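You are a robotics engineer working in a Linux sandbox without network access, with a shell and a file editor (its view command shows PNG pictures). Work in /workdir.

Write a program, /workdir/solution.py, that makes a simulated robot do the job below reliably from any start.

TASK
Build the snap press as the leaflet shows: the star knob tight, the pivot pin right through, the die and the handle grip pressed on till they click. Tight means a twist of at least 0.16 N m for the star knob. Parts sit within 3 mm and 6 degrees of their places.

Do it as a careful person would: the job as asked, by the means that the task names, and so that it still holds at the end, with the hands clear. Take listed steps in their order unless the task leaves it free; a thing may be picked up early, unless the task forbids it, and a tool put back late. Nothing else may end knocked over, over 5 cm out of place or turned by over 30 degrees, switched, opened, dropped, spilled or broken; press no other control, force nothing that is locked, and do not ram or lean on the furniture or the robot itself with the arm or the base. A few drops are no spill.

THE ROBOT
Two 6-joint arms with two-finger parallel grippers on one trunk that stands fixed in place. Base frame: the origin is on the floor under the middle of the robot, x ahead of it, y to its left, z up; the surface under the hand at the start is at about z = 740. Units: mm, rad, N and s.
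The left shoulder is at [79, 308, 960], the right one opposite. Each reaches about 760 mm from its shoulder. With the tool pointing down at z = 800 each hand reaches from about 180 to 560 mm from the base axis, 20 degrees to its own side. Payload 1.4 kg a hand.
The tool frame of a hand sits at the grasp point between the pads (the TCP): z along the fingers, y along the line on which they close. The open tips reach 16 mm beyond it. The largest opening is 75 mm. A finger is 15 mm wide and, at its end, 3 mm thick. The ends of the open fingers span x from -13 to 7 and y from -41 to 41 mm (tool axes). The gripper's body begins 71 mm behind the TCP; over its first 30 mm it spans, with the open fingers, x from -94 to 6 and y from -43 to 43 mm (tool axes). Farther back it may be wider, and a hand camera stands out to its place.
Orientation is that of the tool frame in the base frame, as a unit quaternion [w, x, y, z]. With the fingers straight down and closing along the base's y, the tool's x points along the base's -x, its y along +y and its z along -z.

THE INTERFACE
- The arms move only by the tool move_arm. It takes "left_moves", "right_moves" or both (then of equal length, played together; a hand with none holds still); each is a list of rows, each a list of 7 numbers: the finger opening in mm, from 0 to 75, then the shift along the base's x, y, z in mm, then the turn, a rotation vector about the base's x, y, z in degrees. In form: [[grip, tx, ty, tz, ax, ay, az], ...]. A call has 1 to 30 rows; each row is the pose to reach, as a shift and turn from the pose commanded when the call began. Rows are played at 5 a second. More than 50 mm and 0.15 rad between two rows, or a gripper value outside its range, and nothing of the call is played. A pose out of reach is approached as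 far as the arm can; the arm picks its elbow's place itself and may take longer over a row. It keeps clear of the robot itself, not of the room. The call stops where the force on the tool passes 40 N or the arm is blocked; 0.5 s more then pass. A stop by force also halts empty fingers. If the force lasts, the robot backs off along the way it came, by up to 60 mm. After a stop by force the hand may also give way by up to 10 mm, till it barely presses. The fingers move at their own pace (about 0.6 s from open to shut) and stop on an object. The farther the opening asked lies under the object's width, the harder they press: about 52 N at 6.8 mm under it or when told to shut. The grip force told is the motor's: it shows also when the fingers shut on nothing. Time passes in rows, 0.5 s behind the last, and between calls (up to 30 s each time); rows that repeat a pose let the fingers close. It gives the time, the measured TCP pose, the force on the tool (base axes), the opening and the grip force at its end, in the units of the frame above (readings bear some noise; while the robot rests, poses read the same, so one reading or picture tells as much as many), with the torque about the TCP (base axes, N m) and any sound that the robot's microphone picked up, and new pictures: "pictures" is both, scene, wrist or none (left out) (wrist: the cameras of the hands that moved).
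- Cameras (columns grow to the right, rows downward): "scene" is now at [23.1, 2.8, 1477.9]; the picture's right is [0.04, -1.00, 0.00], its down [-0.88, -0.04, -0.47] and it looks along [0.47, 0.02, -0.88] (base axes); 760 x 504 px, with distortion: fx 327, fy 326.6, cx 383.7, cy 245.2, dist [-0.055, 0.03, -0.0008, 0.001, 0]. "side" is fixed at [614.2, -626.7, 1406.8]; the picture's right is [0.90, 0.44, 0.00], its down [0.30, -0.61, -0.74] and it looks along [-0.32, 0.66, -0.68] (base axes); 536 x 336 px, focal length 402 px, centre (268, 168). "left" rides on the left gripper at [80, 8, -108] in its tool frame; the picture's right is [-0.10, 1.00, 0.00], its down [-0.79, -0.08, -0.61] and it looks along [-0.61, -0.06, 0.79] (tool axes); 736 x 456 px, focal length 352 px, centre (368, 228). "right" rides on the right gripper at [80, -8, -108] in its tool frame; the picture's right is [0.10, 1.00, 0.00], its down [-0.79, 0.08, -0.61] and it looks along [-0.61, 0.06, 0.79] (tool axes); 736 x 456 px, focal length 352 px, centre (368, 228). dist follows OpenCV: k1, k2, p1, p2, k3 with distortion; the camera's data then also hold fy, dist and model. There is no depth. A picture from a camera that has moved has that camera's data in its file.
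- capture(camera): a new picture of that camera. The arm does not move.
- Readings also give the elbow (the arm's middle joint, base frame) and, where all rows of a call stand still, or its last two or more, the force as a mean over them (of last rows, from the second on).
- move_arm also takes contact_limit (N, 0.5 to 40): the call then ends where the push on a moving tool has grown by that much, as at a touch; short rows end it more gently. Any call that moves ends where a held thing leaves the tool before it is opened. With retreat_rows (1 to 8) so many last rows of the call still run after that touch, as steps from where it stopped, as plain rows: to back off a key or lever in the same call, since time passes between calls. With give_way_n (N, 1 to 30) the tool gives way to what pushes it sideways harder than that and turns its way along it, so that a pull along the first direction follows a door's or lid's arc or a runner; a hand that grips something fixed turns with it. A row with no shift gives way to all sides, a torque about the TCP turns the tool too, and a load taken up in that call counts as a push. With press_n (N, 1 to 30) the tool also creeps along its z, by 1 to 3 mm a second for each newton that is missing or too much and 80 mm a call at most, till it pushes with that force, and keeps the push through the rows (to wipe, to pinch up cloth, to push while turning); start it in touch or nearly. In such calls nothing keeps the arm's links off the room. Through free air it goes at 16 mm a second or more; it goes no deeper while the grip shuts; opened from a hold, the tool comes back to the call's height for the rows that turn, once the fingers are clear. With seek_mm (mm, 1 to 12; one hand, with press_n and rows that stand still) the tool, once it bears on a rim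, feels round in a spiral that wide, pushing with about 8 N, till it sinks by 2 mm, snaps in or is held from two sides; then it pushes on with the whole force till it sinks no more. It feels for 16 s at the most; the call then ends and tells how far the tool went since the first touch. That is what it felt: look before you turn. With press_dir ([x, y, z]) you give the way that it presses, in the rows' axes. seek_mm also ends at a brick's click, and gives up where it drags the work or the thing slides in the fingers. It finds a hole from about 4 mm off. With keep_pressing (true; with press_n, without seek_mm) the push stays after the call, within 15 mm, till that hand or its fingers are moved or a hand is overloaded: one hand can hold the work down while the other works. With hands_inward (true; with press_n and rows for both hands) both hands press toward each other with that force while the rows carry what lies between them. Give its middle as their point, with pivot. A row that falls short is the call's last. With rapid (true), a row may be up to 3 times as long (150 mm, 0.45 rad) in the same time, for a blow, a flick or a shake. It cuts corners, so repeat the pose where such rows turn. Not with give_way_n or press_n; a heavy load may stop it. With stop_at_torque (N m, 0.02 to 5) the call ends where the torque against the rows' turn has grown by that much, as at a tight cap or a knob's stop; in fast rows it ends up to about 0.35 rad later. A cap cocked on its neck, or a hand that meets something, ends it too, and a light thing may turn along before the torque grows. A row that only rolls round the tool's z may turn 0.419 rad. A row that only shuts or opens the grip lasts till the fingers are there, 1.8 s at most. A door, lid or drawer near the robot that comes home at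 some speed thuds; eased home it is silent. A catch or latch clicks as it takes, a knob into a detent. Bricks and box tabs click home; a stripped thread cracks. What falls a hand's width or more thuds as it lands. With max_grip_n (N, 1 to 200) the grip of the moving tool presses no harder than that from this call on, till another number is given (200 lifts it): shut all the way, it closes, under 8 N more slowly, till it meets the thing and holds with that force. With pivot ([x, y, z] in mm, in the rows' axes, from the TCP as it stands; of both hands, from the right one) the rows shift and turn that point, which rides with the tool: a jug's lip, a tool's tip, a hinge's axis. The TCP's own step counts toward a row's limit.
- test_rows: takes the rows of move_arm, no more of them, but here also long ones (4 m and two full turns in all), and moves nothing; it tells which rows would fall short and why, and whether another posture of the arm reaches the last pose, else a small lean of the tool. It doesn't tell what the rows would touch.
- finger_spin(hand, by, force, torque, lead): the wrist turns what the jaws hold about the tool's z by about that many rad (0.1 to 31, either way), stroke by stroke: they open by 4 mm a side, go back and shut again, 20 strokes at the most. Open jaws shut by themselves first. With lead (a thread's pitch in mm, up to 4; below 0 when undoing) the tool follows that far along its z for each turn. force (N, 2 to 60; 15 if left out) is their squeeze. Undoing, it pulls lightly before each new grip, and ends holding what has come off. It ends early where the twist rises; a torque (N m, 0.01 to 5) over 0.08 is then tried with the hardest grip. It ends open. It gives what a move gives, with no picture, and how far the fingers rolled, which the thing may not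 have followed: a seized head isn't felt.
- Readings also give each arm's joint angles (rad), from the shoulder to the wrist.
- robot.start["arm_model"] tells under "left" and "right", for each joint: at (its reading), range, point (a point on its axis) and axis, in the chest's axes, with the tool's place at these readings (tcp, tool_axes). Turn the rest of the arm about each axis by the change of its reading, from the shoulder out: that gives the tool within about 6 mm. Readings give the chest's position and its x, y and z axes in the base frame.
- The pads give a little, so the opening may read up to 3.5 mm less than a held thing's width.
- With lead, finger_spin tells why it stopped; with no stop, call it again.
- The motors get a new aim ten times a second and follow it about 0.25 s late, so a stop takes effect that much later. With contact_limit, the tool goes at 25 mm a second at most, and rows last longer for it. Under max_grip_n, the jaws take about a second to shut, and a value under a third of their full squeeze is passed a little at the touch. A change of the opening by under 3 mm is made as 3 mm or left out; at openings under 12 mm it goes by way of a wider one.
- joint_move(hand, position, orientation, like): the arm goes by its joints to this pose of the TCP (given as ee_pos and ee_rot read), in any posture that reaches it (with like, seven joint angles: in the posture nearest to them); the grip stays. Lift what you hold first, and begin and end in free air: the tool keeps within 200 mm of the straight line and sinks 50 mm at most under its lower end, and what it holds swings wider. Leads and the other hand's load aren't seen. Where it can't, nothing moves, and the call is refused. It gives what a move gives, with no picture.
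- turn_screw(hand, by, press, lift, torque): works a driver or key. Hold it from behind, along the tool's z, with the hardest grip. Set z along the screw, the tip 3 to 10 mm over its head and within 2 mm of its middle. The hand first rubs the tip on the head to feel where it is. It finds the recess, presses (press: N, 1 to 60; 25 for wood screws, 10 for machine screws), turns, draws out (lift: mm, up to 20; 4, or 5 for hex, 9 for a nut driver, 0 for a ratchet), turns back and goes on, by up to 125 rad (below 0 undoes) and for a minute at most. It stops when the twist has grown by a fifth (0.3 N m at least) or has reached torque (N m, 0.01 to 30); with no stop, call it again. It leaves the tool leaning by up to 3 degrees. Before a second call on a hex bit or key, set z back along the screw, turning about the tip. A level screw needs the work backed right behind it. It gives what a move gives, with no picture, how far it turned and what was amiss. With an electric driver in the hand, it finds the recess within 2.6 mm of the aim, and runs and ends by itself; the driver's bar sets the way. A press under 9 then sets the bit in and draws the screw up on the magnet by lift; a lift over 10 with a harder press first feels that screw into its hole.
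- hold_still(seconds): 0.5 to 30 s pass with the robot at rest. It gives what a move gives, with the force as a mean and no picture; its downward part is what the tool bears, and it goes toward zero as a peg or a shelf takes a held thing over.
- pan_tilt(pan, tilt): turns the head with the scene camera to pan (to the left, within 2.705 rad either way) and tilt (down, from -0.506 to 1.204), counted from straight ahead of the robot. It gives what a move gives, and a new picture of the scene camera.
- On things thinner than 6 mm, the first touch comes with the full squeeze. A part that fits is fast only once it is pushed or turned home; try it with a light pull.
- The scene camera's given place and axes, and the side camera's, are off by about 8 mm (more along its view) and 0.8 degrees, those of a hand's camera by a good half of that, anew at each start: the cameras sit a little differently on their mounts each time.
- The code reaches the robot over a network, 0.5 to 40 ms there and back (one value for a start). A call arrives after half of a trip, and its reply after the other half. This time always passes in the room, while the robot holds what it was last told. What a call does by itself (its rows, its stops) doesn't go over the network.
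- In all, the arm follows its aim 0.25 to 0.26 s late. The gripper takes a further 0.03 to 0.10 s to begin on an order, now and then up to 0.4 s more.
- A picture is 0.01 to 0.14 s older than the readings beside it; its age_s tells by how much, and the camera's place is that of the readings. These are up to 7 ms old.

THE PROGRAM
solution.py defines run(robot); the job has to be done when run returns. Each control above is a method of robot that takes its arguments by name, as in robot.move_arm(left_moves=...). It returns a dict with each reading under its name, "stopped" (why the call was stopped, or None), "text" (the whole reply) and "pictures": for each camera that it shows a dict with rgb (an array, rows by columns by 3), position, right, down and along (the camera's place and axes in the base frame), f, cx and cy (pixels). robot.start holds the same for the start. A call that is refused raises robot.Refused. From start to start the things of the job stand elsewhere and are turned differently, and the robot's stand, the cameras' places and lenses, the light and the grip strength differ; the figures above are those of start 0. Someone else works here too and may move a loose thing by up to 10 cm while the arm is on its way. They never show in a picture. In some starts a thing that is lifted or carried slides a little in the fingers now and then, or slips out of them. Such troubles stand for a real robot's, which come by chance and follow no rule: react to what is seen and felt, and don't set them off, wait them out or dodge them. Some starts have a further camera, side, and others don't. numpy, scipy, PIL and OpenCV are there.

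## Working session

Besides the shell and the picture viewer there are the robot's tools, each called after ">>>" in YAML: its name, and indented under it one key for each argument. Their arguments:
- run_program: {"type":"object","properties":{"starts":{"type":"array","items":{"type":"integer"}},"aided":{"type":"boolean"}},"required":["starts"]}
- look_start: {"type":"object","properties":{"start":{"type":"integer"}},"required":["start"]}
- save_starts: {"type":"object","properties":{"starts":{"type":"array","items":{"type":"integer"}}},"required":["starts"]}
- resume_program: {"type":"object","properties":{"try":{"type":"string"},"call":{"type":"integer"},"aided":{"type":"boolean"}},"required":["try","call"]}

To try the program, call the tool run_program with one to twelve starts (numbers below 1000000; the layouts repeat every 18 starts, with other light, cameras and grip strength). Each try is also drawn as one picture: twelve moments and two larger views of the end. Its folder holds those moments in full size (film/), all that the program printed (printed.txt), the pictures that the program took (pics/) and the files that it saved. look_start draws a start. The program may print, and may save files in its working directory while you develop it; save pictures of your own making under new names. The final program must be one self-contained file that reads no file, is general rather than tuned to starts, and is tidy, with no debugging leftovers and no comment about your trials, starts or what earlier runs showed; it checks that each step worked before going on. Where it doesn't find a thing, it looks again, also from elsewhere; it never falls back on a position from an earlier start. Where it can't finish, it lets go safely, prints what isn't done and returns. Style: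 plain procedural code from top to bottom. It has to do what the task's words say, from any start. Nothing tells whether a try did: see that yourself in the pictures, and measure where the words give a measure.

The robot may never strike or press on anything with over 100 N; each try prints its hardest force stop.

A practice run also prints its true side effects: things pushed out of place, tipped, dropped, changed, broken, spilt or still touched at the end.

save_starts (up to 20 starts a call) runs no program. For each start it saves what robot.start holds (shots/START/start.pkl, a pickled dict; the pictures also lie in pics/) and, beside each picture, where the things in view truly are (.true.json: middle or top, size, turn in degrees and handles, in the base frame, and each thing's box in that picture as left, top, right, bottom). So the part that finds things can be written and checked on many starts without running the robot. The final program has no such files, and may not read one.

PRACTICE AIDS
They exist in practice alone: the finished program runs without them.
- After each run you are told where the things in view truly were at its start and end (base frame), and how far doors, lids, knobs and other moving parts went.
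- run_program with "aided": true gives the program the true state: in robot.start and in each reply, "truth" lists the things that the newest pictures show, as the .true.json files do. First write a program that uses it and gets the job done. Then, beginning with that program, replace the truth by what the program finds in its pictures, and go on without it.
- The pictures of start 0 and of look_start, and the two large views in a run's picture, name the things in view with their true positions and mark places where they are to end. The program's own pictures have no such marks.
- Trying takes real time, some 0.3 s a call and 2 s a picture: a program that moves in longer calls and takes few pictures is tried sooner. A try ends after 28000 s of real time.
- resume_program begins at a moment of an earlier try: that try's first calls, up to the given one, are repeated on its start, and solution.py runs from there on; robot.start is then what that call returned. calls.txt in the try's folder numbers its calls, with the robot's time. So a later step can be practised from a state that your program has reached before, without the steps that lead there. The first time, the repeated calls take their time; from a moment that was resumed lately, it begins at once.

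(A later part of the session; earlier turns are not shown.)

```bash
cd /workdir && cat src/d_arm.py && cat src/e_plan.py
```

```text
# ------------------------------------------------------------------ the arms' geometry

SIDE = {'left': 1, 'right': -1}
OTHER = {'left': 'right', 'right': 'left'}
DOWN = ry(180)
LINKS = [(2, shift(0, 0, 0)), (1, shift(20, 0, 0)), (1, shift(0, 0, 264)),
         (1, shift(245, 0, 60)), (0, shift(0, 0, -74)), (2, shift(0, 0, 0))]
UPPER, FORE, CROOK = 264, math.hypot(245, 60), math.atan2(245, 60)
FLANGE = shift(-44, 0, -166.3) @ DOWN
LOW = np.array([-2.5, -1.536, -1.536, -3.107, -1.536, -2.059])
HIGH = np.array([2.5, 2.059, 1.483, -.035, 1.536, 2.059])
MIDDLE = np.array([0, .3, .1, -.6, 0, 0])
MASSES = [(1, (0, 0, 132), 1.2), (2, (122, 0, 30), .9), (3, (0, 0, 0), .4), (4, (0, 0, 0), .35),
          (6, (-44, 0, -90), .7)]

# What is calibrated for each arm, and how far off each figure may be at first.
FOOT, TOOL, OFFSET, SCALE, SAG, SLACK = (slice(k, k + 6) for k in range(0, 36, 6))
DOUBT = np.r_[[20] * 3, [.02] * 3, [6] * 3, [.015] * 3, [.045] * 6, [.008] * 6,
              [1e-5, .002, .004, .005, .005, 1e-5], [.0015] * 6]
USUAL = np.zeros(36)
USUAL[SAG] = 0, .001, .004, .005, .005, 0


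def chain(q):
    """Frames of the six links and the tool, seen from the arm's foot."""
    q = np.asarray(q, float)
    T, frames = np.eye(4), []
    for k, (axis, link) in enumerate(LINKS):
        T = T @ link @ spin(axis, q[..., k])
        frames.append(T)
    return np.stack(frames + [T @ FLANGE], -3)


def unchain(T):
    """Joint angles for tool poses seen from the arm's foot, and their room to the limits."""
    wrist = (T @ inv(FLANGE))[..., :3, 3]
    yaw = np.arctan2(wrist[..., 1], wrist[..., 0])
    M = spin(2, -yaw) @ T @ DOWN
    pitch = np.arctan2(M[..., 0, 2], M[..., 2, 2])
    x = np.hypot(wrist[..., 0], wrist[..., 1]) + 74 * np.sin(pitch) - 20
    z = wrist[..., 2] + 74 * np.cos(pitch)
    span = np.hypot(x, z)
    bend = np.arccos(np.clip((span ** 2 - UPPER ** 2 - FORE ** 2) / (2 * UPPER * FORE), -1, 1))
    shoulder = np.arctan2(x, z) - np.arctan2(FORE * np.sin(bend), UPPER + FORE * np.cos(bend))
    elbow = bend - CROOK
    q = np.stack([yaw, shoulder, elbow, pitch - shoulder - elbow,
                  -np.arcsin(np.clip(M[..., 1, 2], -1, 1)), np.arctan2(M[..., 1, 0], M[..., 1, 1])], -1)
    return q, np.minimum(joint_room(q), (UPPER + FORE - span) / 100)


def joint_room(q):
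    return np.minimum(q - LOW, HIGH - q).min(-1)


def screws(frames):
    """How the tool shifts and turns for each joint's turn: six columns in the frames' axes."""
    axes = np.array([frames[k, :3, axis] for k, (axis, _) in enumerate(LINKS)])
    return np.c_[np.cross(axes, frames[6, :3, 3] - frames[:6, :3, 3]), axes].T


def weight_torques(q, load):
    """The torques in N m with which the arm's weight, and a load (its place in the tool and its mass), pull on the joints."""
    frames = chain(q)
    axes = screws(frames)[3:].T
    torque = np.zeros(6)
    for link, centre, mass in MASSES + [(6, load[:3], load[3])]:
        lever = apply(frames[link], centre) - frames[:6, :3, 3]
        torque += (np.arange(6) <= link) * np.sum(np.cross(lever, -UP * mass * .00981) * axes, 1)
    return torque


def error_terms(q, way, load):
    """What each joint's offset, scale, sag and slack are multiplied by."""
    return np.array([np.ones(6), q - MIDDLE, weight_torques(q, load), way])


def joint_error(arm, q, way=np.zeros(6), load=NO_LOAD):
    """How far the joints truly stand from their readings q."""
    return np.sum(arm['model'][OFFSET.start:].reshape(4, 6) * error_terms(q, way, load), 0)


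def foot(arm):
    return state['site'] @ arm['foot'] @ step(arm['model'][FOOT])


def frames_at(arm, q):
    """Link and tool frames in the work frame, for true joint angles."""
    frames = foot(arm) @ chain(q)
    frames[..., 6, :, :] = frames[..., 6, :, :] @ step(arm['model'][TOOL])
    return frames


def tool_at(arm, q):
    return frames_at(arm, q)[..., 6, :, :]


def joints_for(arm, T):
    """True joint angles for tool poses in the work frame, and their room to the limits."""
    q, room = unchain(inv(foot(arm)) @ T @ inv(step(arm['model'][TOOL])))
    read = q - arm['model'][OFFSET]
    span = np.sqrt(UPPER ** 2 + FORE ** 2 + 2 * UPPER * FORE * np.cos(read[..., 2] + CROOK))
    return q, np.minimum(np.minimum(room, joint_room(read)), (UPPER + FORE - span) / 100)


def read_joints(reply, hand):
    """A hand's joint readings in the convention of chain(), sharpened by its position reading."""
    s, r = SIDE[hand], reply[hand + '_joint angles']
    q = np.array([-s * r[0], r[1], r[3] - math.pi / 2, r[4] - math.pi / 2, s * (r[5] - math.pi / 2), s * r[6]])
    frames = shift(60, 300 * s, 960) @ chain(q)
    J = screws(frames)[:3]
    miss = reply[hand + '_ee_pos'] - frames[6, :3, 3]
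    return q + J.T @ np.linalg.solve(J @ J.T + np.eye(3) * 300 ** 2, miss)


# ------------------------------------------------------------------ keeping clear

def block(x0, x1, y0, y1, z0, z1):
    return build(solid(slab(x0, x1, y0, y1, z0, z1), 'none'))


def finger_balls():
    """Balls that fill the finger on the +y side, for a closed hand."""
    balls = []
    for z in (13.2, 8, 2, -5, -13, -23, -35, -48, -70):
        front, back, outer = (np.interp(-z, -FINGER[:, 0], FINGER[:, k]) for k in (1, 2, 3))
        r = max(outer / 2, 1.6)
        count = min(4, int((front - back) / 7) + 2)
        balls += [(x, r, z, r) for x in np.linspace(back + r, front + 1 - r, count)]
    return np.array(balls)


FINGER_BALLS = finger_balls()
HAND_BALLS = np.array([(x, y, -80, 17) for x in (-81, -56, -31, -7) for y in (-34, -11, 11, 34)]
                      + [(-44, 0, z, 34) for z in (-110, -135, -160)] + [(-85, 0, -105, 22)]
                      + [(x, 0, -128, 11) for x in (0, 20, 40, 60)] + [(87, 0, -118, 26)], float)
LINK_BALLS = {3: [(0, 0, 0, 46), (0, 0, -74, 40), (62, 0, -70, 44)],
              2: [(x, 0, 60, 46) for x in (0, 60, 120, 180)],
              1: [(0, 0, z, 50) for z in (264, 210, 140, 70, 0)]}
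STAND = block(-300, 100, -300, 300, -130, -65)
POLE = block(-90, 30, -50, 50, 890, 1600)
FAR = 40.


def balls_at(arm, q, opening, held=None):
    """Centres and radii of the balls that stand for an arm, for rows of joint angles (and of openings)."""
    frames = frames_at(arm, np.atleast_2d(q))
    groups = [(6, FINGER_BALLS), (6, FINGER_BALLS * [1, -1, 1, 1]), (6, HAND_BALLS)]
    if held:
        skin = apply(held['T'], MODELS[held['name']]['skin'])
        groups.append((6, np.c_[skin, np.zeros(len(skin))]))
    groups += [(link, np.array(balls, float)) for link, balls in LINK_BALLS.items()]
    centres = [placed(frames[:, link], balls[:, :3]) for link, balls in groups]
    apart = frames[:, None, 6, :3, 1] * np.reshape(opening, (-1, 1, 1)) / 2
    centres[:2] = centres[0] + apart, centres[1] - apart
    return np.concatenate(centres, 1), np.concatenate([balls[:, 3] for _, balls in groups])


def distance_to(world, points, radii=0.):
    """How far balls are from the nearest solid of the world, up to FAR."""
    flat, radii = points.reshape(-1, 3), np.broadcast_to(radii, points.shape[:-1]).ravel()
    best, reach = np.full(len(flat), FAR), radii + FAR
    for model, T in world:
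        corners = apply(T, model['V'])
        low, high = corners.min(0), corners.max(0)
        near = np.nonzero(flat[:, 2] < high[2] + reach)[0]
        for k in (1, 0):
            near = near[np.abs(flat[near, k] - (low[k] + high[k]) / 2) < (high[k] - low[k]) / 2 + reach[near]]
        local = apply(inv(T), flat[near])
        for solid_ in model['solids']:
            corner = solid_['corner']
            x, y, z = (np.abs(local - solid_['middle'])[:, solid_['order']] - solid_['half'] + [corner, corner, 0]).T
            side = np.hypot(np.maximum(x, 0), np.maximum(y, 0)) + np.minimum(np.maximum(x, y), 0) - corner
            away = np.hypot(np.maximum(side, 0), np.maximum(z, 0)) + np.minimum(np.maximum(side, z), 0)
            best[near] = np.minimum(best[near], away - radii[near])
    return best.reshape(points.shape[:-1])


def surroundings(*without):
    """Everything that an arm must not touch, as models with their poses; a lost part counts where it was last seen."""
    things = [(MODELS[name], T) for name, T in {**state['last_seen'], **state['things']}.items() if name not in without]
    robot = [(STAND, foot(arm)) for arm in state['arms'].values()] + [(POLE, state['site'])]
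    return things + robot + list(state['fixtures'].values())


def clearance(arm, q, world, opening=None, held=None, alone=False, beside=None):
    """The least gap between an arm and the world, itself and (unless alone) the other arm."""
    centres, radii = balls_at(arm, q, arm['opening'] if opening is None else opening, held)
    least = distance_to(world, centres[:, :-3], radii[:-3]).min(1)
    hand = np.nonzero(radii > 10)[0][:-sum(map(len, LINK_BALLS.values()))]
    pairs = [(hand, centres[:, -3:], radii[-3:] - 15)]
    if not alone:
        other = partner_of(arm)
        theirs, sizes = balls_at(other, other['q'] if beside is None else beside, other['width'])
        near = (sizes > 4) & (norm(theirs[0, :, None] - centres[:, -11]).min(1) < 400)
        pairs.append((np.nonzero(radii > 4)[0], theirs[:, near], sizes[near] + 15))
    for mine, theirs, sizes in pairs:
        if len(sizes):
            a = centres[:, mine]
            square = np.sum(a * a, -1)[..., None] + np.sum(theirs ** 2, -1)[:, None] - 2 * a @ np.swapaxes(theirs, 1, 2)
            least = np.minimum(least, (np.sqrt(np.maximum(square, 0)) - radii[mine, None] - sizes).min((1, 2)))
    return least


LEVERAGE = np.array([600, 600, 450, 260, 190, 130])


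def travel(a, b):
    """About how far any point of an arm goes between two sets of joint angles."""
    return norm((a - b) * LEVERAGE)


def find_path(arm, goal, world, margin):
    """Joint angles that lead clear of everything from where the arm is to goal, or None."""
    ends = np.array([arm['q'], goal])
    centres, radii = balls_at(arm, ends, arm['opening'], arm['held'])
    touched = [distance_to([item], centres[:, :-3], radii[:-3]).min() < 1 for item in world]
    groups = [[item for item, t in zip(world, touched) if not t]] + [[item] for item, t in zip(world, touched) if t]

    def gaps(q):
        """The gaps to the world: first to most of it, then to each thing that is touched at an end of the way."""
        return np.array([clearance(arm, q, group, held=arm['held'], alone=k > 0) for k, group in enumerate(groups)])
    end_gaps = gaps(ends).T[..., None]

    def free(a, b):
        q = np.linspace(a, b, int(travel(a, b) / 12) + 2)
        wanted = np.min([g - 1.5 + .12 * travel(q, e) for e, g in zip(ends, end_gaps)], 0)
        return np.all(gaps(q) >= np.minimum(wanted, margin))
    if free(*ends):
        return list(ends)
    nodes = [ends]
    for T in tool_at(arm, ends):
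        inward = unit((foot(arm)[:3, 3] - T[:3, 3]) * [1, 1, 0])
        q, room = joints_for(arm, np.array([pose(None, UP * up + inward * back) @ T for up, back in
                                            zip(*grid([30, 70, 120, 180, 240], [0, 40, 100]))]))
        nodes.append(q[room > .02])
    nodes.append(np.linspace(*ends, 7)[rng.integers(0, 7, 90)] + rng.normal(0, .3, (90, 6)) - [0, .25, 0, 0, 0, 0])
    nodes.append(np.linspace(*ends, 3)[rng.integers(0, 3, 20)] * [1, 0, 0, 0, 0, 1] + [0, -.1, -.1, -.3, 0, 0])
    extra = np.vstack(nodes[1:])
    extra = extra[joint_room(extra - arm['model'][OFFSET]) > .03]
    nodes = np.vstack([ends, extra[gaps(extra).min(0) > margin]])
    length = travel(nodes[:, None], nodes) + 60
    tried = set()
    for _ in range(150):
        cost, before = dijkstra(length, indices=0, return_predecessors=True)
        if cost[1] > 1e5:
            break
        route = [1]
        while route[0]:
            route.insert(0, before[route[0]])
        for a, b in zip(route, route[1:]):
            if (a, b) not in tried and not free(nodes[a], nodes[b]):
                length[a, b] = length[b, a] = 1e6
                break
            tried.add((a, b))
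        else:
            return list(nodes[route])
    return None
```

```bash
cd /workdir && cat src/x_job.py src/z_run.py src/y_debug.py; cat t67.py t68.py; cat s.sh n.sh
```

```text
# ------------------------------------------------------------------ the job

def take_stock():
    """Finds the press, calibrates the arms on it, and finds the parts."""
    things, fixtures = state['things'], state['fixtures']
    fixtures['unseen'] = block(200, 2000, -2000, 2000, 0, 140), np.eye(4)
    park_both()
    scene = find_press()
    fixtures['unseen'] = block(-300, 2000, -2000, 2000, 0, 125), np.eye(4)
    for side, (beyond, height) in zip((1, 1, -1, -1), [(520, 30), (700, 320)] * 2):
        fixtures[side * beyond] = block(-300, 2000, *sorted((side * beyond, side * 2000)), 0, height), np.eye(4)
    leaflet = find_leaflet([scene])
    if leaflet is None:
        fixtures['leaflet'] = block(190, 2000, -2000, 2000, 0, 280), np.eye(4)
    else:
        things['leaflet'] = leaflet
    views = [scene] + survey()
    del fixtures['unseen']
    found = {}
    for name in PARTS:
        found[name] = search(name, views)
        note('found', name, found[name]['worth'], middle_of(name, found[name]['T']))  #DBG
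        if found[name]['worth'] > .45:
            things[name] = found[name]['T']
    note(keep('survey', views))  #DBG
    for name in sorted(set(PARTS) - set(things), key=lambda name: -found[name]['worth']):
        if found[name]['worth'] > .25:
            state['last_seen'][name] = found[name]['T']
        attempt(find_again, name)


def follow_press():
    """Looks with the scene camera whether the press has been shifted on its board; if so, it is followed with its parts."""
    things, (pan, tilt, camera) = state['things'], state['gaze']
    on_it = ['base'] + [name for name in SEATS if {name, SEATS[name]['on']} <= set(things) and is_in(name, 4)]
    view = dict(scene_view(pan, tilt), camera=camera)
    picture = anchored(world_shot(view, 'board', *on_it), MODELS['board'], things['board'])
    model, old, offsets = MODELS['base'], things['base'], square(110, 2.5)
    turned = old @ rz(np.arange(-30, 31, 3))
    scores = np.array([match(model, T, [picture], offsets) for T in turned])
    k, j = np.unravel_index(scores.argmax(), scores.shape)
    there, here = [fit(model, T, upright_doubt('base', T, (3, 3, .3), (.1, .1, 3)), [picture])
                   for T in (pose(None, offsets[j]) @ turned[k], old)]
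    found = there if there['score'] > 1.2 * here['score'] else here
    moved = norm(apply(found['T'], model['V']) - apply(old, model['V'])).max()
    note('base', keep('base', [view]), moved, there['score'], here['score'], six(gap(old, found['T'])))  #DBG
    if moved > 4 and found['score'] > .3:
        new = pose(None, found['T'][:3, 3] * [1, 1, 0]) @ spin(2, math.atan2(found['T'][1, 0], found['T'][0, 0]))
        things.update({name: new @ inv(old) @ things[name] for name in on_it})
        MODELS['press'] = build(*base_items(new), *board_items())


def holder():
    return next((arm for arm in state['arms'].values() if arm['held']), None)


def fetch(name):
    """Gets a part into a hand in such a way that it can go into its seat; it may be put down on the way."""
    may_clear = True
    for turn in range(9):
        arm, place = holder(), None
        if not arm:
            if name not in state['things']:
                find_again(name)
            if may_clear and within_reach(name, way_out(name)) < .05:
                may_clear = attempt(make_room, name) and turn < 3
                continue
            arm, G, width, T, place = plan_carry(name)
            pick(arm, name, G, width, T)
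        if place is None and arm['held']['name'] == name and best_turn(arm, way_in(name))[1]:
            return arm
        put_down(arm, place)
    raise Setback('the %s could not be taken the right way round' % name)


def inspect(name, afresh=True):
    """Measures a part in its seat with both cameras; unless afresh, first from where they are."""
    left, right = state['arms'].values()
    for move in (afresh, True, True):
        if move:
            watch(left, name, state['things'][name], eye_of(left))
            watch(right, name, state['things'][name], eye_of(left))
        found = measure(name, [take_view(left), take_view(right)])
        if found['score'] > .25 and found['count'] > 25:
            state['things'][name] = found['T']
            return
    lose(name)
    raise Setback('the %s is not in its seat' % name)


def finish(name):
    """Presses or screws home a part that has been put into its seat, and checks it."""
    if name == 'knob':
        tighten()
        inspect(name)
    if name == 'pin' and miss_of(name)[2] > 1.5 or name == 'die' and not state['clicked']:
        push_home(name, 29 if name == 'die' else 2.9)
        inspect(name)
    if miss_of(name)[2] > 2.8 and not (name in CLICKING and state['clicked']):
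        raise Setback('the %s is not home' % name)


def seems_in(name):
    return not holder() and name in state['things'] and is_in(name, 3 if name in CLICKING and state['clicked'] else 1)


def fit_part(name):
    """Puts a part into its place, from wherever it is."""
    if name not in state['things'] and not holder():
        find_again(name)
    if seems_in(name):
        inspect(name)
    if not seems_in(name):
        arm = fetch(name)
        state['clicked'] = False
        insert(arm)
        if name == 'grip':
            attempt(centre_grip, arm)
        let_go(arm)
        inspect(name, afresh=False)
        if not seems_in(name):
            inspect(name)
        if not seems_in(name):
            raise Setback('the %s has not stayed in its seat' % name)
    finish(name)
    note('DONE', name, keep('done'), six(miss_of(name)), state['clicked'])  #DBG


def check_pin():
    """Makes sure that the pin has not crept out."""
    park_both()
    state['things']['pin'] = seat_of('pin')
    inspect('pin')
    finish('pin')


def empty_hands():
    for _ in range(4):
        if holder():
            attempt(put_down, holder(), None)


def build_press(to_do):
    """Fits the parts in their order, and strikes each off the list when it is in.

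    After every second setback the part is laid down, and the part that may be barring its way is checked again.
    """
    barred_by = {'ram': 'spring', 'pin': 'lever'}
    setbacks = dict.fromkeys(to_do, 0)
    while to_do and max(setbacks.values()) < 9:
        name = to_do[0]
        if attempt(fit_part, name):
            to_do.pop(0)
            continue
        setbacks[name] += 1
        if attempt(park_both):
            follow_press()
        if setbacks[name] % 2 == 0:
            if seems_in(name) and name != 'knob':
                attempt(fetch, name)
            empty_hands()
            if name in barred_by and not seems_in(name):
                to_do.insert(0, barred_by[name])


def run(robot):
    robot = Counting(robot)  #DBG
    set_up(robot)
    to_do = list(SEATS)
    if attempt(take_stock):
        build_press(to_do)
    if not to_do and not any(attempt(check_pin) for _ in range(3)):
        to_do.append('pin')
    empty_hands()
    attempt(park_both)
    print('Not done: ' + ', '.join(dict.fromkeys(to_do)) if to_do else 'The press is built.')


import pickle, time, os  #DBG
np.set_printoptions(precision=2, suppress=True, linewidth=200)  #DBG
_log = []  #DBG
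def note(*a):  #DBG
    a = [round(float(x), 2) if isinstance(x, (float, np.floating)) else x for x in a]  #DBG
    _log.append(' '.join(map(str, ['[%d %.0f]' % (state.get('calls', 0), time.process_time())] + a)))  #DBG
    with open('notes.txt', 'a') as f: f.write(_log[-1] + '\n')  #DBG
def trace(arm, rows, reply):  #DBG
    state['calls'] = state.get('calls', 0) + 1  #DBG
    h = arm['hand']  #DBG
    with open('trace.pkl', 'ab') as f: pickle.dump((state['calls'], h, arm['aim'], arm['read'], reply[h + '_contact_force'], reply[h + '_moment'], arm['width'], reply[h + '_grasp_force'], reply['t']), f)  #DBG
    known = ('t:', 'chest', 'head pan', 'stops so far') + tuple(a + b for a in SIDE for b in ('_ee_', '_contact', '_mean', '_moment', '_grip', '_grasp', '_joint', '_elbow', ' joints allow'))  #DBG
    more = [l for l in reply['text'].split('\n') if l and not l.startswith(known)]  #DBG
    if more: note('TEXT', more, {k: v for k, v in reply.items() if 'sound' in k})  #DBG
    if reply['stopped'] or 'out of reach' in reply['text']:  #DBG
        note('STOP', arm['hand'], reply['stopped'], [l for l in reply['text'].split('\n') if 'reach' in l], arm['force'], arm['read'])  #DBG
def slim(view):  #DBG
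    v = {k: x for k, x in view.items() if isinstance(k, str) and k not in PAINTS + ['edges', 'image', 'rgb', 'contrast']}  #DBG
    v['png'] = cv2.imencode('.png', view['rgb'])[1]  #DBG
    return v  #DBG
def plain_state():  #DBG
    s = {k: x for k, x in state.items() if k not in ('robot', 'views')}  #DBG
    s['arms'] = {h: {**a, 'sightings': [{k: v[k] for k in ('hand', 'read', 'way', 'load', 'sighting')} for v in a['sightings']]} for h, a in s['arms'].items()}  #DBG
    return s  #DBG
_count = [0]  #DBG
def keep(tag, *things):  #DBG
    _count[0] += 1  #DBG
    things = [[slim(v) for v in t] if isinstance(t, list) and t and isinstance(t[0], dict) and 'rgb' in t[0] else t for t in things]  #DBG
    pickle.dump((plain_state(), *things), open('k%03d_%s.pkl' % (_count[0], tag), 'wb'))  #DBG
    return 'k%03d@%d' % (_count[0], state.get('all', 0))  #DBG
def six(d): return np.r_[d[:3], np.degrees(d[3:])].round(1)  #DBG
class Counting:  #DBG
    def __init__(self, robot): self.robot, self.start = robot, robot.start  #DBG
    def __getattr__(self, name):  #DBG
        if name == 'Refused': return self.robot.Refused  #DBG
        state['all'] = state.get('all', 0) + 1  #DBG
        return getattr(self.robot, name)  #DBG
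def restore(robot, run, k):  #DBG
    import glob  #DBG
    state.update(pickle.load(open(glob.glob('/workdir/runs/%s*/k%03d_*.pkl' % (run, k))[0], 'rb'))[0]); state.setdefault('clicked', False); state['robot'] = Counting(robot); _count[0] = k  #DBG
    fix_state()  #DBG
    note('restored', state['all'], [a['read'] - read_joints(robot.start, h) for h, a in state['arms'].items() if h + '_ee_pos' in robot.start])  #DBG
def fix_state():  #DBG
    for a in state['arms'].values():  #DBG
        if a['held']: a['held'].setdefault('seen', a['held']['grasp'])  #DBG
    state['last_seen'] = {n: T if np.ndim(T) == 2 else pose(None, T - MODELS[n]['middle'] - 300 * UP) for n, T in state.get('last_seen', {}).items() if n not in state['things']}  #DBG
    if 'press' in state['things']: del state['things']['press']; state['things'].update(base=np.eye(4), board=np.eye(4))  #DBG
    state['fixtures'].pop('unseen', 0); state['fixtures']['board'] = block(*BOARD, TABLE_Z, 0), np.eye(4)  #DBG
    for a in state['arms'].values():  #DBG
        for v in [a] + a['sightings']:  #DBG
            if np.ndim(v.get('load', 0)) == 0: v['load'] = np.array([0, 0, 0, v.get('load', 0)])  #DBG
def old_gaze(run):  #DBG
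    import glob  #DBG
    state['gaze'] = .05, 1.02, pickle.load(open(glob.glob('/workdir/runs/%s*/k*_survey.pkl' % run)[0], 'rb'))[1][0]['camera']  #DBG
import pickle,sys,numpy as np,glob
np.set_printoptions(precision=1,suppress=True,linewidth=220,sign=' ')
def tr(run):
    f=open(glob.glob('runs/'+run+'*/trace.pkl')[0],'rb'); out=[]
    while True:
        try: out.append(pickle.load(f))
        except EOFError: return out
if __name__=='__main__':
    T=tr(sys.argv[1]); a,b=int(sys.argv[2]),int(sys.argv[3]); last={}
    for c,h,aim,read,F,M,w,g,t in T:
        p=last.get(h,(aim,read)); last[h]=(aim,read)
        if a<=c<=b: print(c,h[0],'%.0f'%t,'daim',(aim-p[0])*1000,'dread',(read-p[1])*1000,'lag',(aim-read)*1000,'F',np.array(F),'q',read.round(2).tolist() if c%10==0 else '')
from t67 import *
for d in sorted(glob.glob('runs/04[5-9]*')+glob.glob('runs/05*')):
    try: T=tr(d[5:])
    except Exception: continue
    s=d[5:]
    for h in ('left','right'):
        L=np.array([aim-read for c,hh,aim,read,*_ in T if hh==h])*1000
        if len(L)>20: s+=' %s %s'%(h[0],(np.percentile(L,92,axis=0)-np.percentile(L,8,axis=0))/2)
    print(s, open(d+'/notes.txt').read().count('bears'))
#!/bin/bash
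# s.sh RUN: short story of each try
for d in runs/${1}*; do echo "== $d"; grep -e SETBACK -e DONE -e 'put down' -e again -e STOP -e 'slid?' -e CRASH -e TEXT $d/notes.txt | sed 's/  */ /g; s/\[ /[/g; s/ \]/]/g' | cut -c1-130; done
#!/bin/bash
# n.sh RUN[_startN] [extra grep -v patterns]: the notes of a run, without the survey's
d=$(ls -d runs/${1}* | head -1); shift
grep -v -e '\] sight' -e '  try' -e cradle -e misfit -e '\] mount' -e '\] press' -e '\] leaflet' "$@" $d/notes.txt | sed 's/  */ /g; s/\[ /[/g; s/ \]/]/g' | cut -c1-200
```

```bash
cd /workdir && cat src/j_grasp.py src/k_hold.py src/k_room.py
```

```text
# ------------------------------------------------------------------ choosing grasps

# Faces to hold a part by: a frame whose y is the line of closing, the width there, and the x and z ranges.
HOLDS = {
    'die': [(np.eye(4), 22, (0, 0), (14, 21))],
    'head': [(shift(0, 62, 0), 28, (-12, 12), (40, 80)), (rz(90), 30, (52, 72), (40, 82)), (rz(90), 38, (25, 95), (8, 24))],
    'knob': [(np.eye(4), 31, (0, 0), (12, 19))],
    'spring': [(np.eye(4), 28, (0, 0), (6, 13))],
    'ram': [(np.eye(4), 29, (0, 0), (83, 87)), (np.eye(4), 16.2, (0, 0), (62, 76))],
    'lever': [(rz(90), 11.4, (22, 54), (-2, 8)), (rx(90), 24, (0, 0), (-54, -24))] * 2
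             + [(LENGTHWISE @ rz(a), 10.9, (0, 0), (82, 98)) for a in range(0, 180, 20)],
    'pin': [(np.eye(4), 15, (0, 0), (41, 48)), (np.eye(4), 7.4, (0, 0), (10, 28))],
    'grip': [(np.eye(4), 23, (0, 0), (4, 85)), (np.eye(4), 23, (0, 0), (85, 93))],
}
# For each part, in the order of fitting: what takes it, its place there, how far it goes in from the first touch,
# how far short of its place the fingers are to let go of it, how far short and aside it may then seem, and their push in N.
SEATS = {
    'die': dict(on='base', T=shift(0, 40, 18.3), entry=11, short=3, within=6.5, aside=4, push=4),
    'head': dict(on='base', T=shift(0, -60, 85), entry=28, short=0, within=3.5, aside=4, push=4),
    'knob': dict(on='base', T=shift(0, -60, 115), entry=15, short=7.5, within=10.5, aside=6, push=3),
    'spring': dict(on='head', T=shift(0, 100, 30), entry=4, short=0, within=2, aside=3, push=1.5),
    'ram': dict(on='head', T=shift(0, 100, -30), entry=64, short=2, within=8, aside=5, push=6),
    'lever': dict(on='head', T=shift(0, 62, 73), entry=26, short=.5, within=3, aside=3.5, push=1),
    'pin': dict(on='head', T=shift(21.5, 62, 73) @ ry(-90), entry=36.5, short=12, within=16, aside=4, push=3),
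    'grip': dict(on='lever', T=shift(0, 75.6, 0) @ LENGTHWISE, entry=44, short=0, within=25, aside=10, push=3),
}
HOLDERS = {name: [PARTS[name]['cradle']] for name in ('ram', 'pin')}      # cradles that a part may be put into
PAD = np.array([(x, 0, z) for x, z in zip(*grid(np.arange(-12, 4, 1.5), np.arange(-5, 12.6, 1.5))) if x > .7 * z - 13])
FACE = np.array([(x, 0, z) for x, z in zip(*grid(np.arange(-30, 6.1, 2), np.arange(-6, 15.1, 3))) if x > .93 * z - 28])
WIDER = 16


@functools.lru_cache(None)
def grasps_of(name):
    """Ways to hold a part: tool poses in its frame, their widths, and how sure a hold each gives."""
    part, found, mirror = [(MODELS[name], np.eye(4))], [], np.array([[[1, 1, 1]], [[1, -1, 1]]])
    n = 700 if PARTS[name]['round'] else 6000 // len(HOLDS[name])
    for frame, width, across, along in HOLDS[name]:
        G = ry(rng.uniform(0, 360, n)) @ rz(rng.choice([0, 180], n))
        on_pad = np.c_[rng.uniform(-3, 1, n), np.zeros(n), rng.uniform(0, 11.5, n)]
        G[:, :3, 3] = np.c_[rng.uniform(*across, n), np.zeros(n), rng.uniform(*along, n)]
        G[:, :3, 3] -= (G[:, :3, :3] @ on_pad[..., None])[..., 0]
        G = rz(rng.uniform(0, 15, n) * PARTS[name]['round']) @ frame @ G
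        fingers_ = ((FINGER_BALLS[:, :3] + [0, width / 2, 0]) * mirror).reshape(-1, 3)
        free = np.min([distance_to(part, placed(G @ shift(0, 0, back), fingers_), np.tile(FINGER_BALLS[:, 3], 2)).min(1)
                       for back in (2, -12, -30)], 0) > -.8
        G = G[free & (distance_to(part, placed(G, HAND_BALLS[:, :3]), HAND_BALLS[:, 3]).min(1) > 8)]
        G = G[distance_to(part, placed(G, ((FACE + [0, width / 2, 0]) * mirror).reshape(-1, 3))).min(1) > -.8]
        touch = np.all([distance_to(part, placed(G, pad)) < .3 for pad in (PAD + [0, width / 2, 0]) * mirror], 0)
        share = touch / np.maximum(touch.sum(1, keepdims=True), 1)
        centre = share @ PAD
        extent = np.sum(share * norm(PAD - centre[:, None]), 1)
        overhang = norm((placed(inv(G), np.array([LOADS[name][:3]]))[:, 0] - centre) * [1, 0, 1])
        sure = ramp(extent, 1.5, 4.5) * ramp(centre[:, 2], 12.5, 8) / (1 + overhang * LOADS[name][3] / (extent + .1) / 3)
        found.append((G[sure > .25], np.full(np.sum(sure > .25), float(width)), sure[sure > .25]))
    return [np.concatenate(column) for column in zip(*found)]


def distrust(name, failed):
    """Makes the grasps that are like a failed one less likely to be chosen."""
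    G, _, sure = grasps_of(name)
    sure *= .4 + .6 * ramp(norm(G[:, :3, 3] - failed[:3, 3]) / 12 + angle_between(G[:, :3, 2], failed[:3, 2]) / 30, .5, 1)


def turns_of(name):
    return rz(np.arange(0, 360, 15)) if PARTS[name]['round'] else np.eye(4)[None]


def seat_of(name):
    return state['things'][SEATS[name]['on']] @ SEATS[name]['T']


def seat_for(name, T):
    """A part's seat; for a round part, turned about its axis as the part at pose T is."""
    seat = seat_of(name)
    M = inv(seat) @ T
    return seat @ spin(2, math.atan2(M[1, 0] - M[0, 1], M[0, 0] + M[1, 1]) * PARTS[name]['round'])


def miss_of(name):
    """How a part stands off its seat."""
    return gap(seat_for(name, state['things'][name]), state['things'][name])


def way_in(name):
    """Poses that a part passes on its way into its seat."""
    return [seat_of(name) @ shift(0, 0, height) for height in (SEATS[name]['short'], SEATS[name]['entry'] + 30)]


def way_up(T):
    return [T, shift(0, 0, 60) @ T]


def way_out(name):
    """Poses that a part passes when it is taken: straight up, or out along its seat's axis if it sits there."""
    T, miss = state['things'][name], miss_of(name)
    if norm(miss[:2]) < 7 and abs(miss[2]) < SEATS[name]['entry'] + 5 and norm(miss[3:]) < .3:
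        return [T, T @ shift(0, 0, SEATS[name]['entry'] + 25 - miss[2])]
    return [T, shift(0, 0, 50) @ T]


def ease(arm, name, way, G, widths, graze=0):
    """How easily each grasp lets an arm take a part along a way and let go of it at that way's first pose.

    Gives a figure from 0 to 1 for each grasp, and the tool's pose at the best turn of a round part.
    As a last resort the hand may brush against things by up to graze mm.
    """
    T = turns_of(name)[:, None] @ G
    tools = np.array([P @ T for P in way] + [way[0] @ T @ shift(0, 0, -back) for back in (0, 15, 45)])
    opened = np.r_[np.zeros(len(way)), [WIDER] * 3][:, None]
    q, room = joints_for(arm, tools)
    room = room.min(0) * (np.ptp(q, axis=0).max(-1) < 1.8)
    lowest = placed(tools[0], HAND_BALLS[-1:, :3])[..., 0, 2] - HAND_BALLS[-1, 3]
    score = (room > .04) * (.25 + .75 * ramp(room, .04, .35)) * (lowest > TABLE_Z) * (tools[0, ..., 2, 2] < .2)
    world, (turns, grasps) = surroundings(name), np.nonzero(score)
    for first in range(0, len(turns), 300):
        i, j = turns[first:first + 300], grasps[first:first + 300]
        gaps = clearance(arm, q[:, i, j].reshape(-1, 6), world, widths[j] + opened, alone=True).reshape(len(tools), -1).min(0)
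        score[i, j] *= ramp(gaps, -graze, 2) ** (1 + graze / 2) * (.5 + .5 * ramp(gaps, 2, 4))
    return score.max(0), tools[0, score.argmax(0), np.arange(len(G))]


def overhanging(count):
    """Random poses of the lever with its shaft beyond the board's edge, where tilted fingers can roll it over."""
    near = [shift(BOARD[0], y, 0) @ rz(90) for y in range(-260, 261, 40)]
    ends = [shift(x, BOARD[k], 0) @ rz(180 * (k == 2)) for x in range(-140, 41, 15) for k in (2, 3)]
    return rng.choice(near + ends, count) @ rz(rng.uniform(-25, 25, count)) @ shift(0, -81, 0) @ rng.choice(PARTS['lever']['rests'], count)


def spare_places(name, count, away_from=None):
    """Random poses in which a part can be put down on a free part of the board."""
    rests = [rest for rest in PARTS[name]['rests'] if name not in POINTED or rest[2, 2] < .9]
    T = rz(rng.uniform(0, 360, 40 * count)) @ np.array(rests)[rng.integers(0, len(rests), 40 * count)]
    T = T @ pose(None, -MODELS[name]['middle'])
    T[:, :2, 3] += rng.uniform((-175, -300), (60, 300), (len(T), 2))
    free = off_board(placed(T, MODELS[name]['skin']) * 1.08).max(1) == 0
    if name == 'lever':
        T[::3], free[::3] = overhanging(len(T[::3])), True
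    T[:, 2, 3] -= placed(T, MODELS[name]['V'])[..., 2].min(1)
    skin = placed(T, MODELS[name]['skin'])
    free &= distance_to([(MODELS[other], P) for other, P in state['things'].items() if other != name], skin).min(1) > 25
    places = list(T[free]) if away_from is None else list(T[free & (norm(skin - away_from).min(1) > 150)])
    return places[:count] + HOLDERS.get(name, [])


def plan_carry(name, away_from=None):
    """The next carry that brings a part nearer its seat, or away from a point: the arm, the grasp, the tool's pose
    at the part, and where to put it down for another grasp (None where it goes straight to its seat)."""
    G, widths, sure = grasps_of(name)
    arms = list(state['arms'].values())

    def options(way, among=np.ones((2, len(G)), bool), graze=0):
        score, tools = np.zeros(among.shape), np.zeros(among.shape + (4, 4))
        for k, arm in enumerate(arms):
            if among[k].any():
                score[k, among[k]], tools[k, among[k]] = ease(arm, name, way, G[among[k]], widths[among[k]], graze)
        return score, tools
    (start, tools), goal = options(way_out(name), graze=3), options(way_in(name))[0]
    routes = [(start * goal * sure * (away_from is None), None)]
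    if routes[0][0].max() < .12:
        wanted = np.zeros(start.shape, bool)
        for score in (start, goal):
            wanted.flat[np.argsort(-score * sure * rng.uniform(.5, 1, score.shape), None)[:len(G) // 4]] = True
        places = spare_places(name, 25 if PARTS[name]['round'] else 120, away_from)
        there = np.array([options(way_up(T), wanted & (start + goal > 0))[0] for T in places])
        onward = (there * goal * sure).max((1, 2))
        if not (there * start).max((1, 2)) @ onward:
            there = np.array([options(way_up(T))[0] for T in places])
            onward = (there * goal * sure).max((1, 2))
            between = np.array([(mine * there * sure).max((1, 2)) for mine in there])
            for _ in range(2):
                onward = np.maximum(onward, np.minimum(between, onward).max(1) / 10)
        routes += [(np.minimum(start * mine * sure, further) / 3 + .01 * start * mine * sure * further, T)
                   for mine, further, T in zip(there, onward, places)]
    score, place = max(routes, key=lambda route: route[0].max())
    k, j = np.unravel_index(score.argmax(), score.shape)
    note('plan', name, arms[k]['hand'], 'direct' if place is None else place[:3, 3], 'score', score[k, j], 'start', start[k, j], 'goal', goal[k, j], 'sure', sure[j], 'w', widths[j], 'lean', angle_between(-UP, tools[k, j, :3, 2]), 'best', start.max(1), goal.max(1))  #DBG
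    if not score[k, j]:
        raise Setback('no way to hold the ' + name)
    return arms[k], G[j], widths[j], tools[k, j], place


# ------------------------------------------------------------------ picking up and putting down

SQUEEZE = {'spring': 15}


def hold_doubt(held, mm=1.5, degrees=2.5):
    """A covariance for a held part's pose: it can slide and turn between the pads, but hardly across them."""
    carry = adjoint(inv(held['grasp']))
    return carry @ spread((mm, .3, mm), (.7, degrees / (3 if held['name'] == 'spring' else 1), .7)) @ carry.T


def find_slid(held, tool, pictures):
    """Fits a held part wherever it may have slid or turned between the pads."""
    model, offsets, guesses = MODELS[held['name']], square(5, 1)[:, [0, 2, 1]] @ tool[:3, :3].T, []
    for x, z, a in zip(*grid([-10, 0, 10], [-10, 0, 10, 20], np.arange(-30, 31, 6))):
        T = tool @ shift(x, 0, z) @ ry(a) @ held['grasp']
        score = match(model, T, pictures, offsets)
        guesses.append((score.max() * (1 - abs(a) / 200), pose(None, offsets[score.argmax()]) @ T))
    guesses.sort(key=lambda guess: -guess[0])
    doubt = hold_doubt(held, 10, 10) + spread(.5, .3)
    return max([fit(model, T, doubt, pictures, prior=tool @ held['grasp']) for _, T in guesses[:12]], key=merit)


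def check_hold(arm):
    """Looks at the held part and notes if it has slid in the fingers. Gives the view."""
    held, view = arm['held'], take_view(arm)
    name, expected = held['name'], arm['T'] @ held['grasp']
    pictures = [world_shot(view, name, slack=RIGID)]
    found = max([fit(MODELS[name], T, hold_doubt(held), pictures, prior=expected) for T in (expected, state['things'][name])], key=merit)
    if found['score'] < (.8 if found['count'] > 60 else .5) * held['score']:
        slid = find_slid(held, arm['T'], pictures)
        note('slid?', found['score'], slid['score'], six(gap(arm['T'], slid['T'] @ inv(held['grasp']))))  #DBG
        if merit(slid) > 1.25 * merit(found):
            found = slid
            held['T'] = held['grasp'] = held['seen'] = inv(arm['T']) @ slid['T']
    before, held['seen'] = held['seen'], inv(arm['T']) @ found['T']
    moved = gap(inv(before), inv(held['seen']))
    if norm(moved[:3]) > 3.5 and found['score'] > .4:
        held['T'] = held['grasp'] = held['seen']
    held['score'] = max(found['score'], .45)
    place_arm(arm)
    note('hold', name, keep('hold', [view]), 'w', arm['width'], 'score', found['score'], found['count'], six(gap(arm['T'], found['T'] @ inv(held['grasp']))), 'F', arm['force'])  #DBG
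    return view


def pick(arm, name, G, width, T):
    """Takes a part with the tool at pose T, after a last look at it, and lifts it."""
    park(partner_of(arm))
    ready_fingers(arm, width + WIDER, max_grip_n=SQUEEZE.get(name, 200))
    if not attempt(move_to, arm, joints_for(arm, T @ shift(0, 0, -45))[0]):
        distrust(name, G)
        raise Setback('the %s has to be taken in another way' % name)
    view, P = learn_from(take_view(arm)), state['things'][name]
    mm = .7 if name == 'spring' else 2
    found = fit(MODELS[name], P, upright_doubt(name, P, (mm, mm, .5), (1, 1, 3)), [world_shot(view, name)])
    note('last look', name, keep('look', [view]), found['score'], found['count'], middle_of(name, found['T']) - middle_of(name, P))  #DBG
    try:
        if found['score'] < .27:
            raise Setback('the %s is not where it was' % name)
        state['things'][name], T = found['T'], found['T'] @ inv(P) @ T
        for back, within in ((22, 2), (5, 2), (0, 1)):
            approach(arm, T @ shift(0, 0, -back), within)
        set_opening(arm, 0)
        note('at grasp', six(gap(T, arm['T'])), arm['force'], arm['width'])  #DBG
        if not width - 5 < arm['width'] < width + 5:
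            raise Setback('the fingers missed the ' + name)
    except Setback:
        if found['score'] > .4:
            distrust(name, G)
        set_opening(arm, width + WIDER)
        glide(arm, T @ shift(0, 0, -55))
        lose(name)
        raise
    grasp = inv(G @ step(gap(T, arm['T']) * [1, 0, 1, 0, 1, 0]))
    arm.update(held=dict(name=name, T=grasp, grasp=grasp, seen=grasp, width=width, score=.55),
               load=np.r_[apply(grasp, LOADS[name][:3]), LOADS[name][3]])
    place_arm(arm)
    glide(arm, way_out(name)[1] @ inv(grasp))
    check_hold(arm)


def let_go(arm):
    """Opens the fingers and draws them back."""
    arm['load'] = NO_LOAD
    glide(arm, arm['T'])
    width, arm['held'] = arm['held']['width'], None
    set_opening(arm, width + WIDER)
    glide(arm, arm['T'] @ shift(0, 0, -45))


def best_turn(arm, way):
    """The pose at the start of a way, turned so that the arm reaches it best with the part as it is held."""
    held = arm['held']
    score, tools = ease(arm, held['name'], way, inv(held['T'])[None], np.array([held['width']]))
    return tools[0] @ held['T'], score[0]


def put_down(arm, place):
    """Sets the held part down: at a place if that can be done, else where the fingers least stand in the way."""
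    name, lift = arm['held']['name'], 0
    place, score = (None, 0) if place is None else best_turn(arm, way_up(place))
    for lift in () if score else (0, 5, 12, 25):
        options = [best_turn(arm, way_up(shift(0, 0, lift) @ T)) for T in spare_places(name, 150)]
        place, score = max(options, key=lambda option: option[1])
        if score:
            break
    if not score:
        raise Setback('there is no place to put the %s down' % name)
    note('put down', name, place[:3, 3], score, lift)  #DBG
    park(partner_of(arm))
    move_to(arm, joints_for(arm, way_up(place)[1] @ inv(arm['held']['T']))[0])
    learn_from(check_hold(arm))
    T, ground = place @ inv(arm['held']['seen']), pose(None, place[:3, 3])
    for height in (60, 46):
        approach(arm, shift(0, 0, height) @ T, 1.5)
    if feed(arm, ground, inv(ground) @ T, 33, 7, -12 - lift, 1.5) > 10:
        glide(arm, shift(0, 0, 60) @ T)
        raise Setback('something is in the way of the ' + name)
    note('down', six(gap(place, state['things'][name])), arm['force'])  #DBG
    place = shift(0, 0, -lift) @ place
    let_go(arm)
    state['things'][name] = place
    found = fit_resting(name, place, [world_shot(take_view(arm), name)])
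    note('lies', found['worth'], six(gap(place, found['T'])))  #DBG
    state['things'][name] = found['T']
    if found['worth'] < .3:
        lose(name)


# ------------------------------------------------------------------ parts that no hand can take

def within_reach(name, way):
    """How easily a part can be taken along a way, from 0 to 1."""
    G, widths, sure = grasps_of(name)
    return max(np.max(ease(arm, name, way, G, widths, graze=3)[0] * sure) for arm in state['arms'].values())


def plan_nudge(name, way):
    """An arm, and its tool's pose just behind a part, for pushing that along a way with closed fingers; or None."""
    T, n, options = state['things'][name], 6000, []
    centre, skin, ahead = apply(T, LOADS[name][:3]), apply(T, MODELS[name]['skin']), unit(way)
    for arm in state['arms'].values():
        tips = centre - ahead * (np.max((centre - skin) @ ahead) + rng.uniform(5, 25, (n, 1))) + rng.normal(0, 4, (n, 3))
        tips[:, 2] = skin[:, 2].min() + rng.uniform(5, 13, n)
        tools = facing(bearing(arm, centre) + rng.uniform(-60, 60, n), rng.uniform(0, 60, n)) @ rz(rng.uniform(-110, 110, n))
        tools[:, :3, 3] = tips - 14 * tools[:, :3, 2]
        q, room = joints_for(arm, np.array([tools, tools @ shift(0, 0, -40), pose(None, way) @ tools]))
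        balls, radii = balls_at(arm, q[0], 0)
        away = distance_to([(MODELS[name], T)], balls, radii)
        touch = balls[np.arange(n), away.argmin(1)] - centre
        fit_for_it = (np.abs(away.min(1) - 4.5) < 1.5) & (np.abs(np.cross(touch, ahead)[:, 2]) < 3)
        for k in np.nonzero(fit_for_it & (room.min(0) > .04) & (np.ptp(q, axis=0).max(1) < 1.8))[0]:
            if min(*clearance(arm, q[:, k], surroundings(name), 0, alone=True), *clearance(arm, q[1, k], surroundings(), 0, alone=True)) > 3:
                options.append((touch[k, 2] / 40 + tools[k, 2, 2], arm, tools[k]))
    return min(options, key=lambda option: option[0])[1:] if options else None


def nudge(name):
    """Pushes a part to where it can be taken, but no farther from the board."""
    T, skin = state['things'][name], apply(state['things'][name], MODELS[name]['skin'])
    ways = [length * rz(angle)[:3, 0] for angle, length in zip(*grid(np.arange(0, 360, 30), [35, 60]))]
    ways = [way for way in ways if off_board(middle_of(name, T) + way) < off_board(middle_of(name, T)) + 1
            and distance_to(surroundings(name), np.linspace(skin, skin + way, 8) + UP).min() > -1.5]
    gains = [max(within_reach(name, way_up(pose(None, way - 5 * unit(way)) @ T)) - .1, 0) / norm(way) ** .3 for way in ways]
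    for k in np.argsort(gains)[::-1]:
        plan = gains[k] and plan_nudge(name, ways[k])
        if plan:
            break
    else:
        raise Setback('no hand gets at the ' + name)
    arm, start = plan
    note('nudge', name, arm['hand'], ways[k], gains[k], start[:3, 2], start[:3, 3] - middle_of(name, T))  #DBG
    park(partner_of(arm))
    ready_fingers(arm, 0, max_grip_n=200)
    move_to(arm, joints_for(arm, start @ shift(0, 0, -40))[0])
    learn_from(take_view(arm))
    approach(arm, start @ shift(0, 0, -15), 2)
    try:
        for share in np.linspace(0, 1, 7):
            approach(arm, pose(None, share * ways[k]) @ start, 1.5)
    finally:
        state['things'][name] = pose(None, arm['T'][:3, 3] - start[:3, 3]) @ T
        glide(arm, shift(0, 0, 45) @ arm['T'])
        lose(name)


def make_room(name):
    """Makes a part easier to get at, by taking away a neighbour that is in the way or by nudging it."""
    things, here = state['things'], middle_of(name, state['things'][name])
    for other in [other for other in PARTS if other != name and other in things]:
        if norm(middle_of(other, things[other]) - here) < 200 and norm(miss_of(other)[:3]) > 20:
            T = things.pop(other)
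            freed = within_reach(name, way_out(name)) > .05
            things[other] = T
            if freed and within_reach(other, way_out(other)):
                arm, G, width, T, place = plan_carry(other, away_from=here)
                pick(arm, other, G, width, T)
                put_down(arm, place)
                return
    nudge(name)
```

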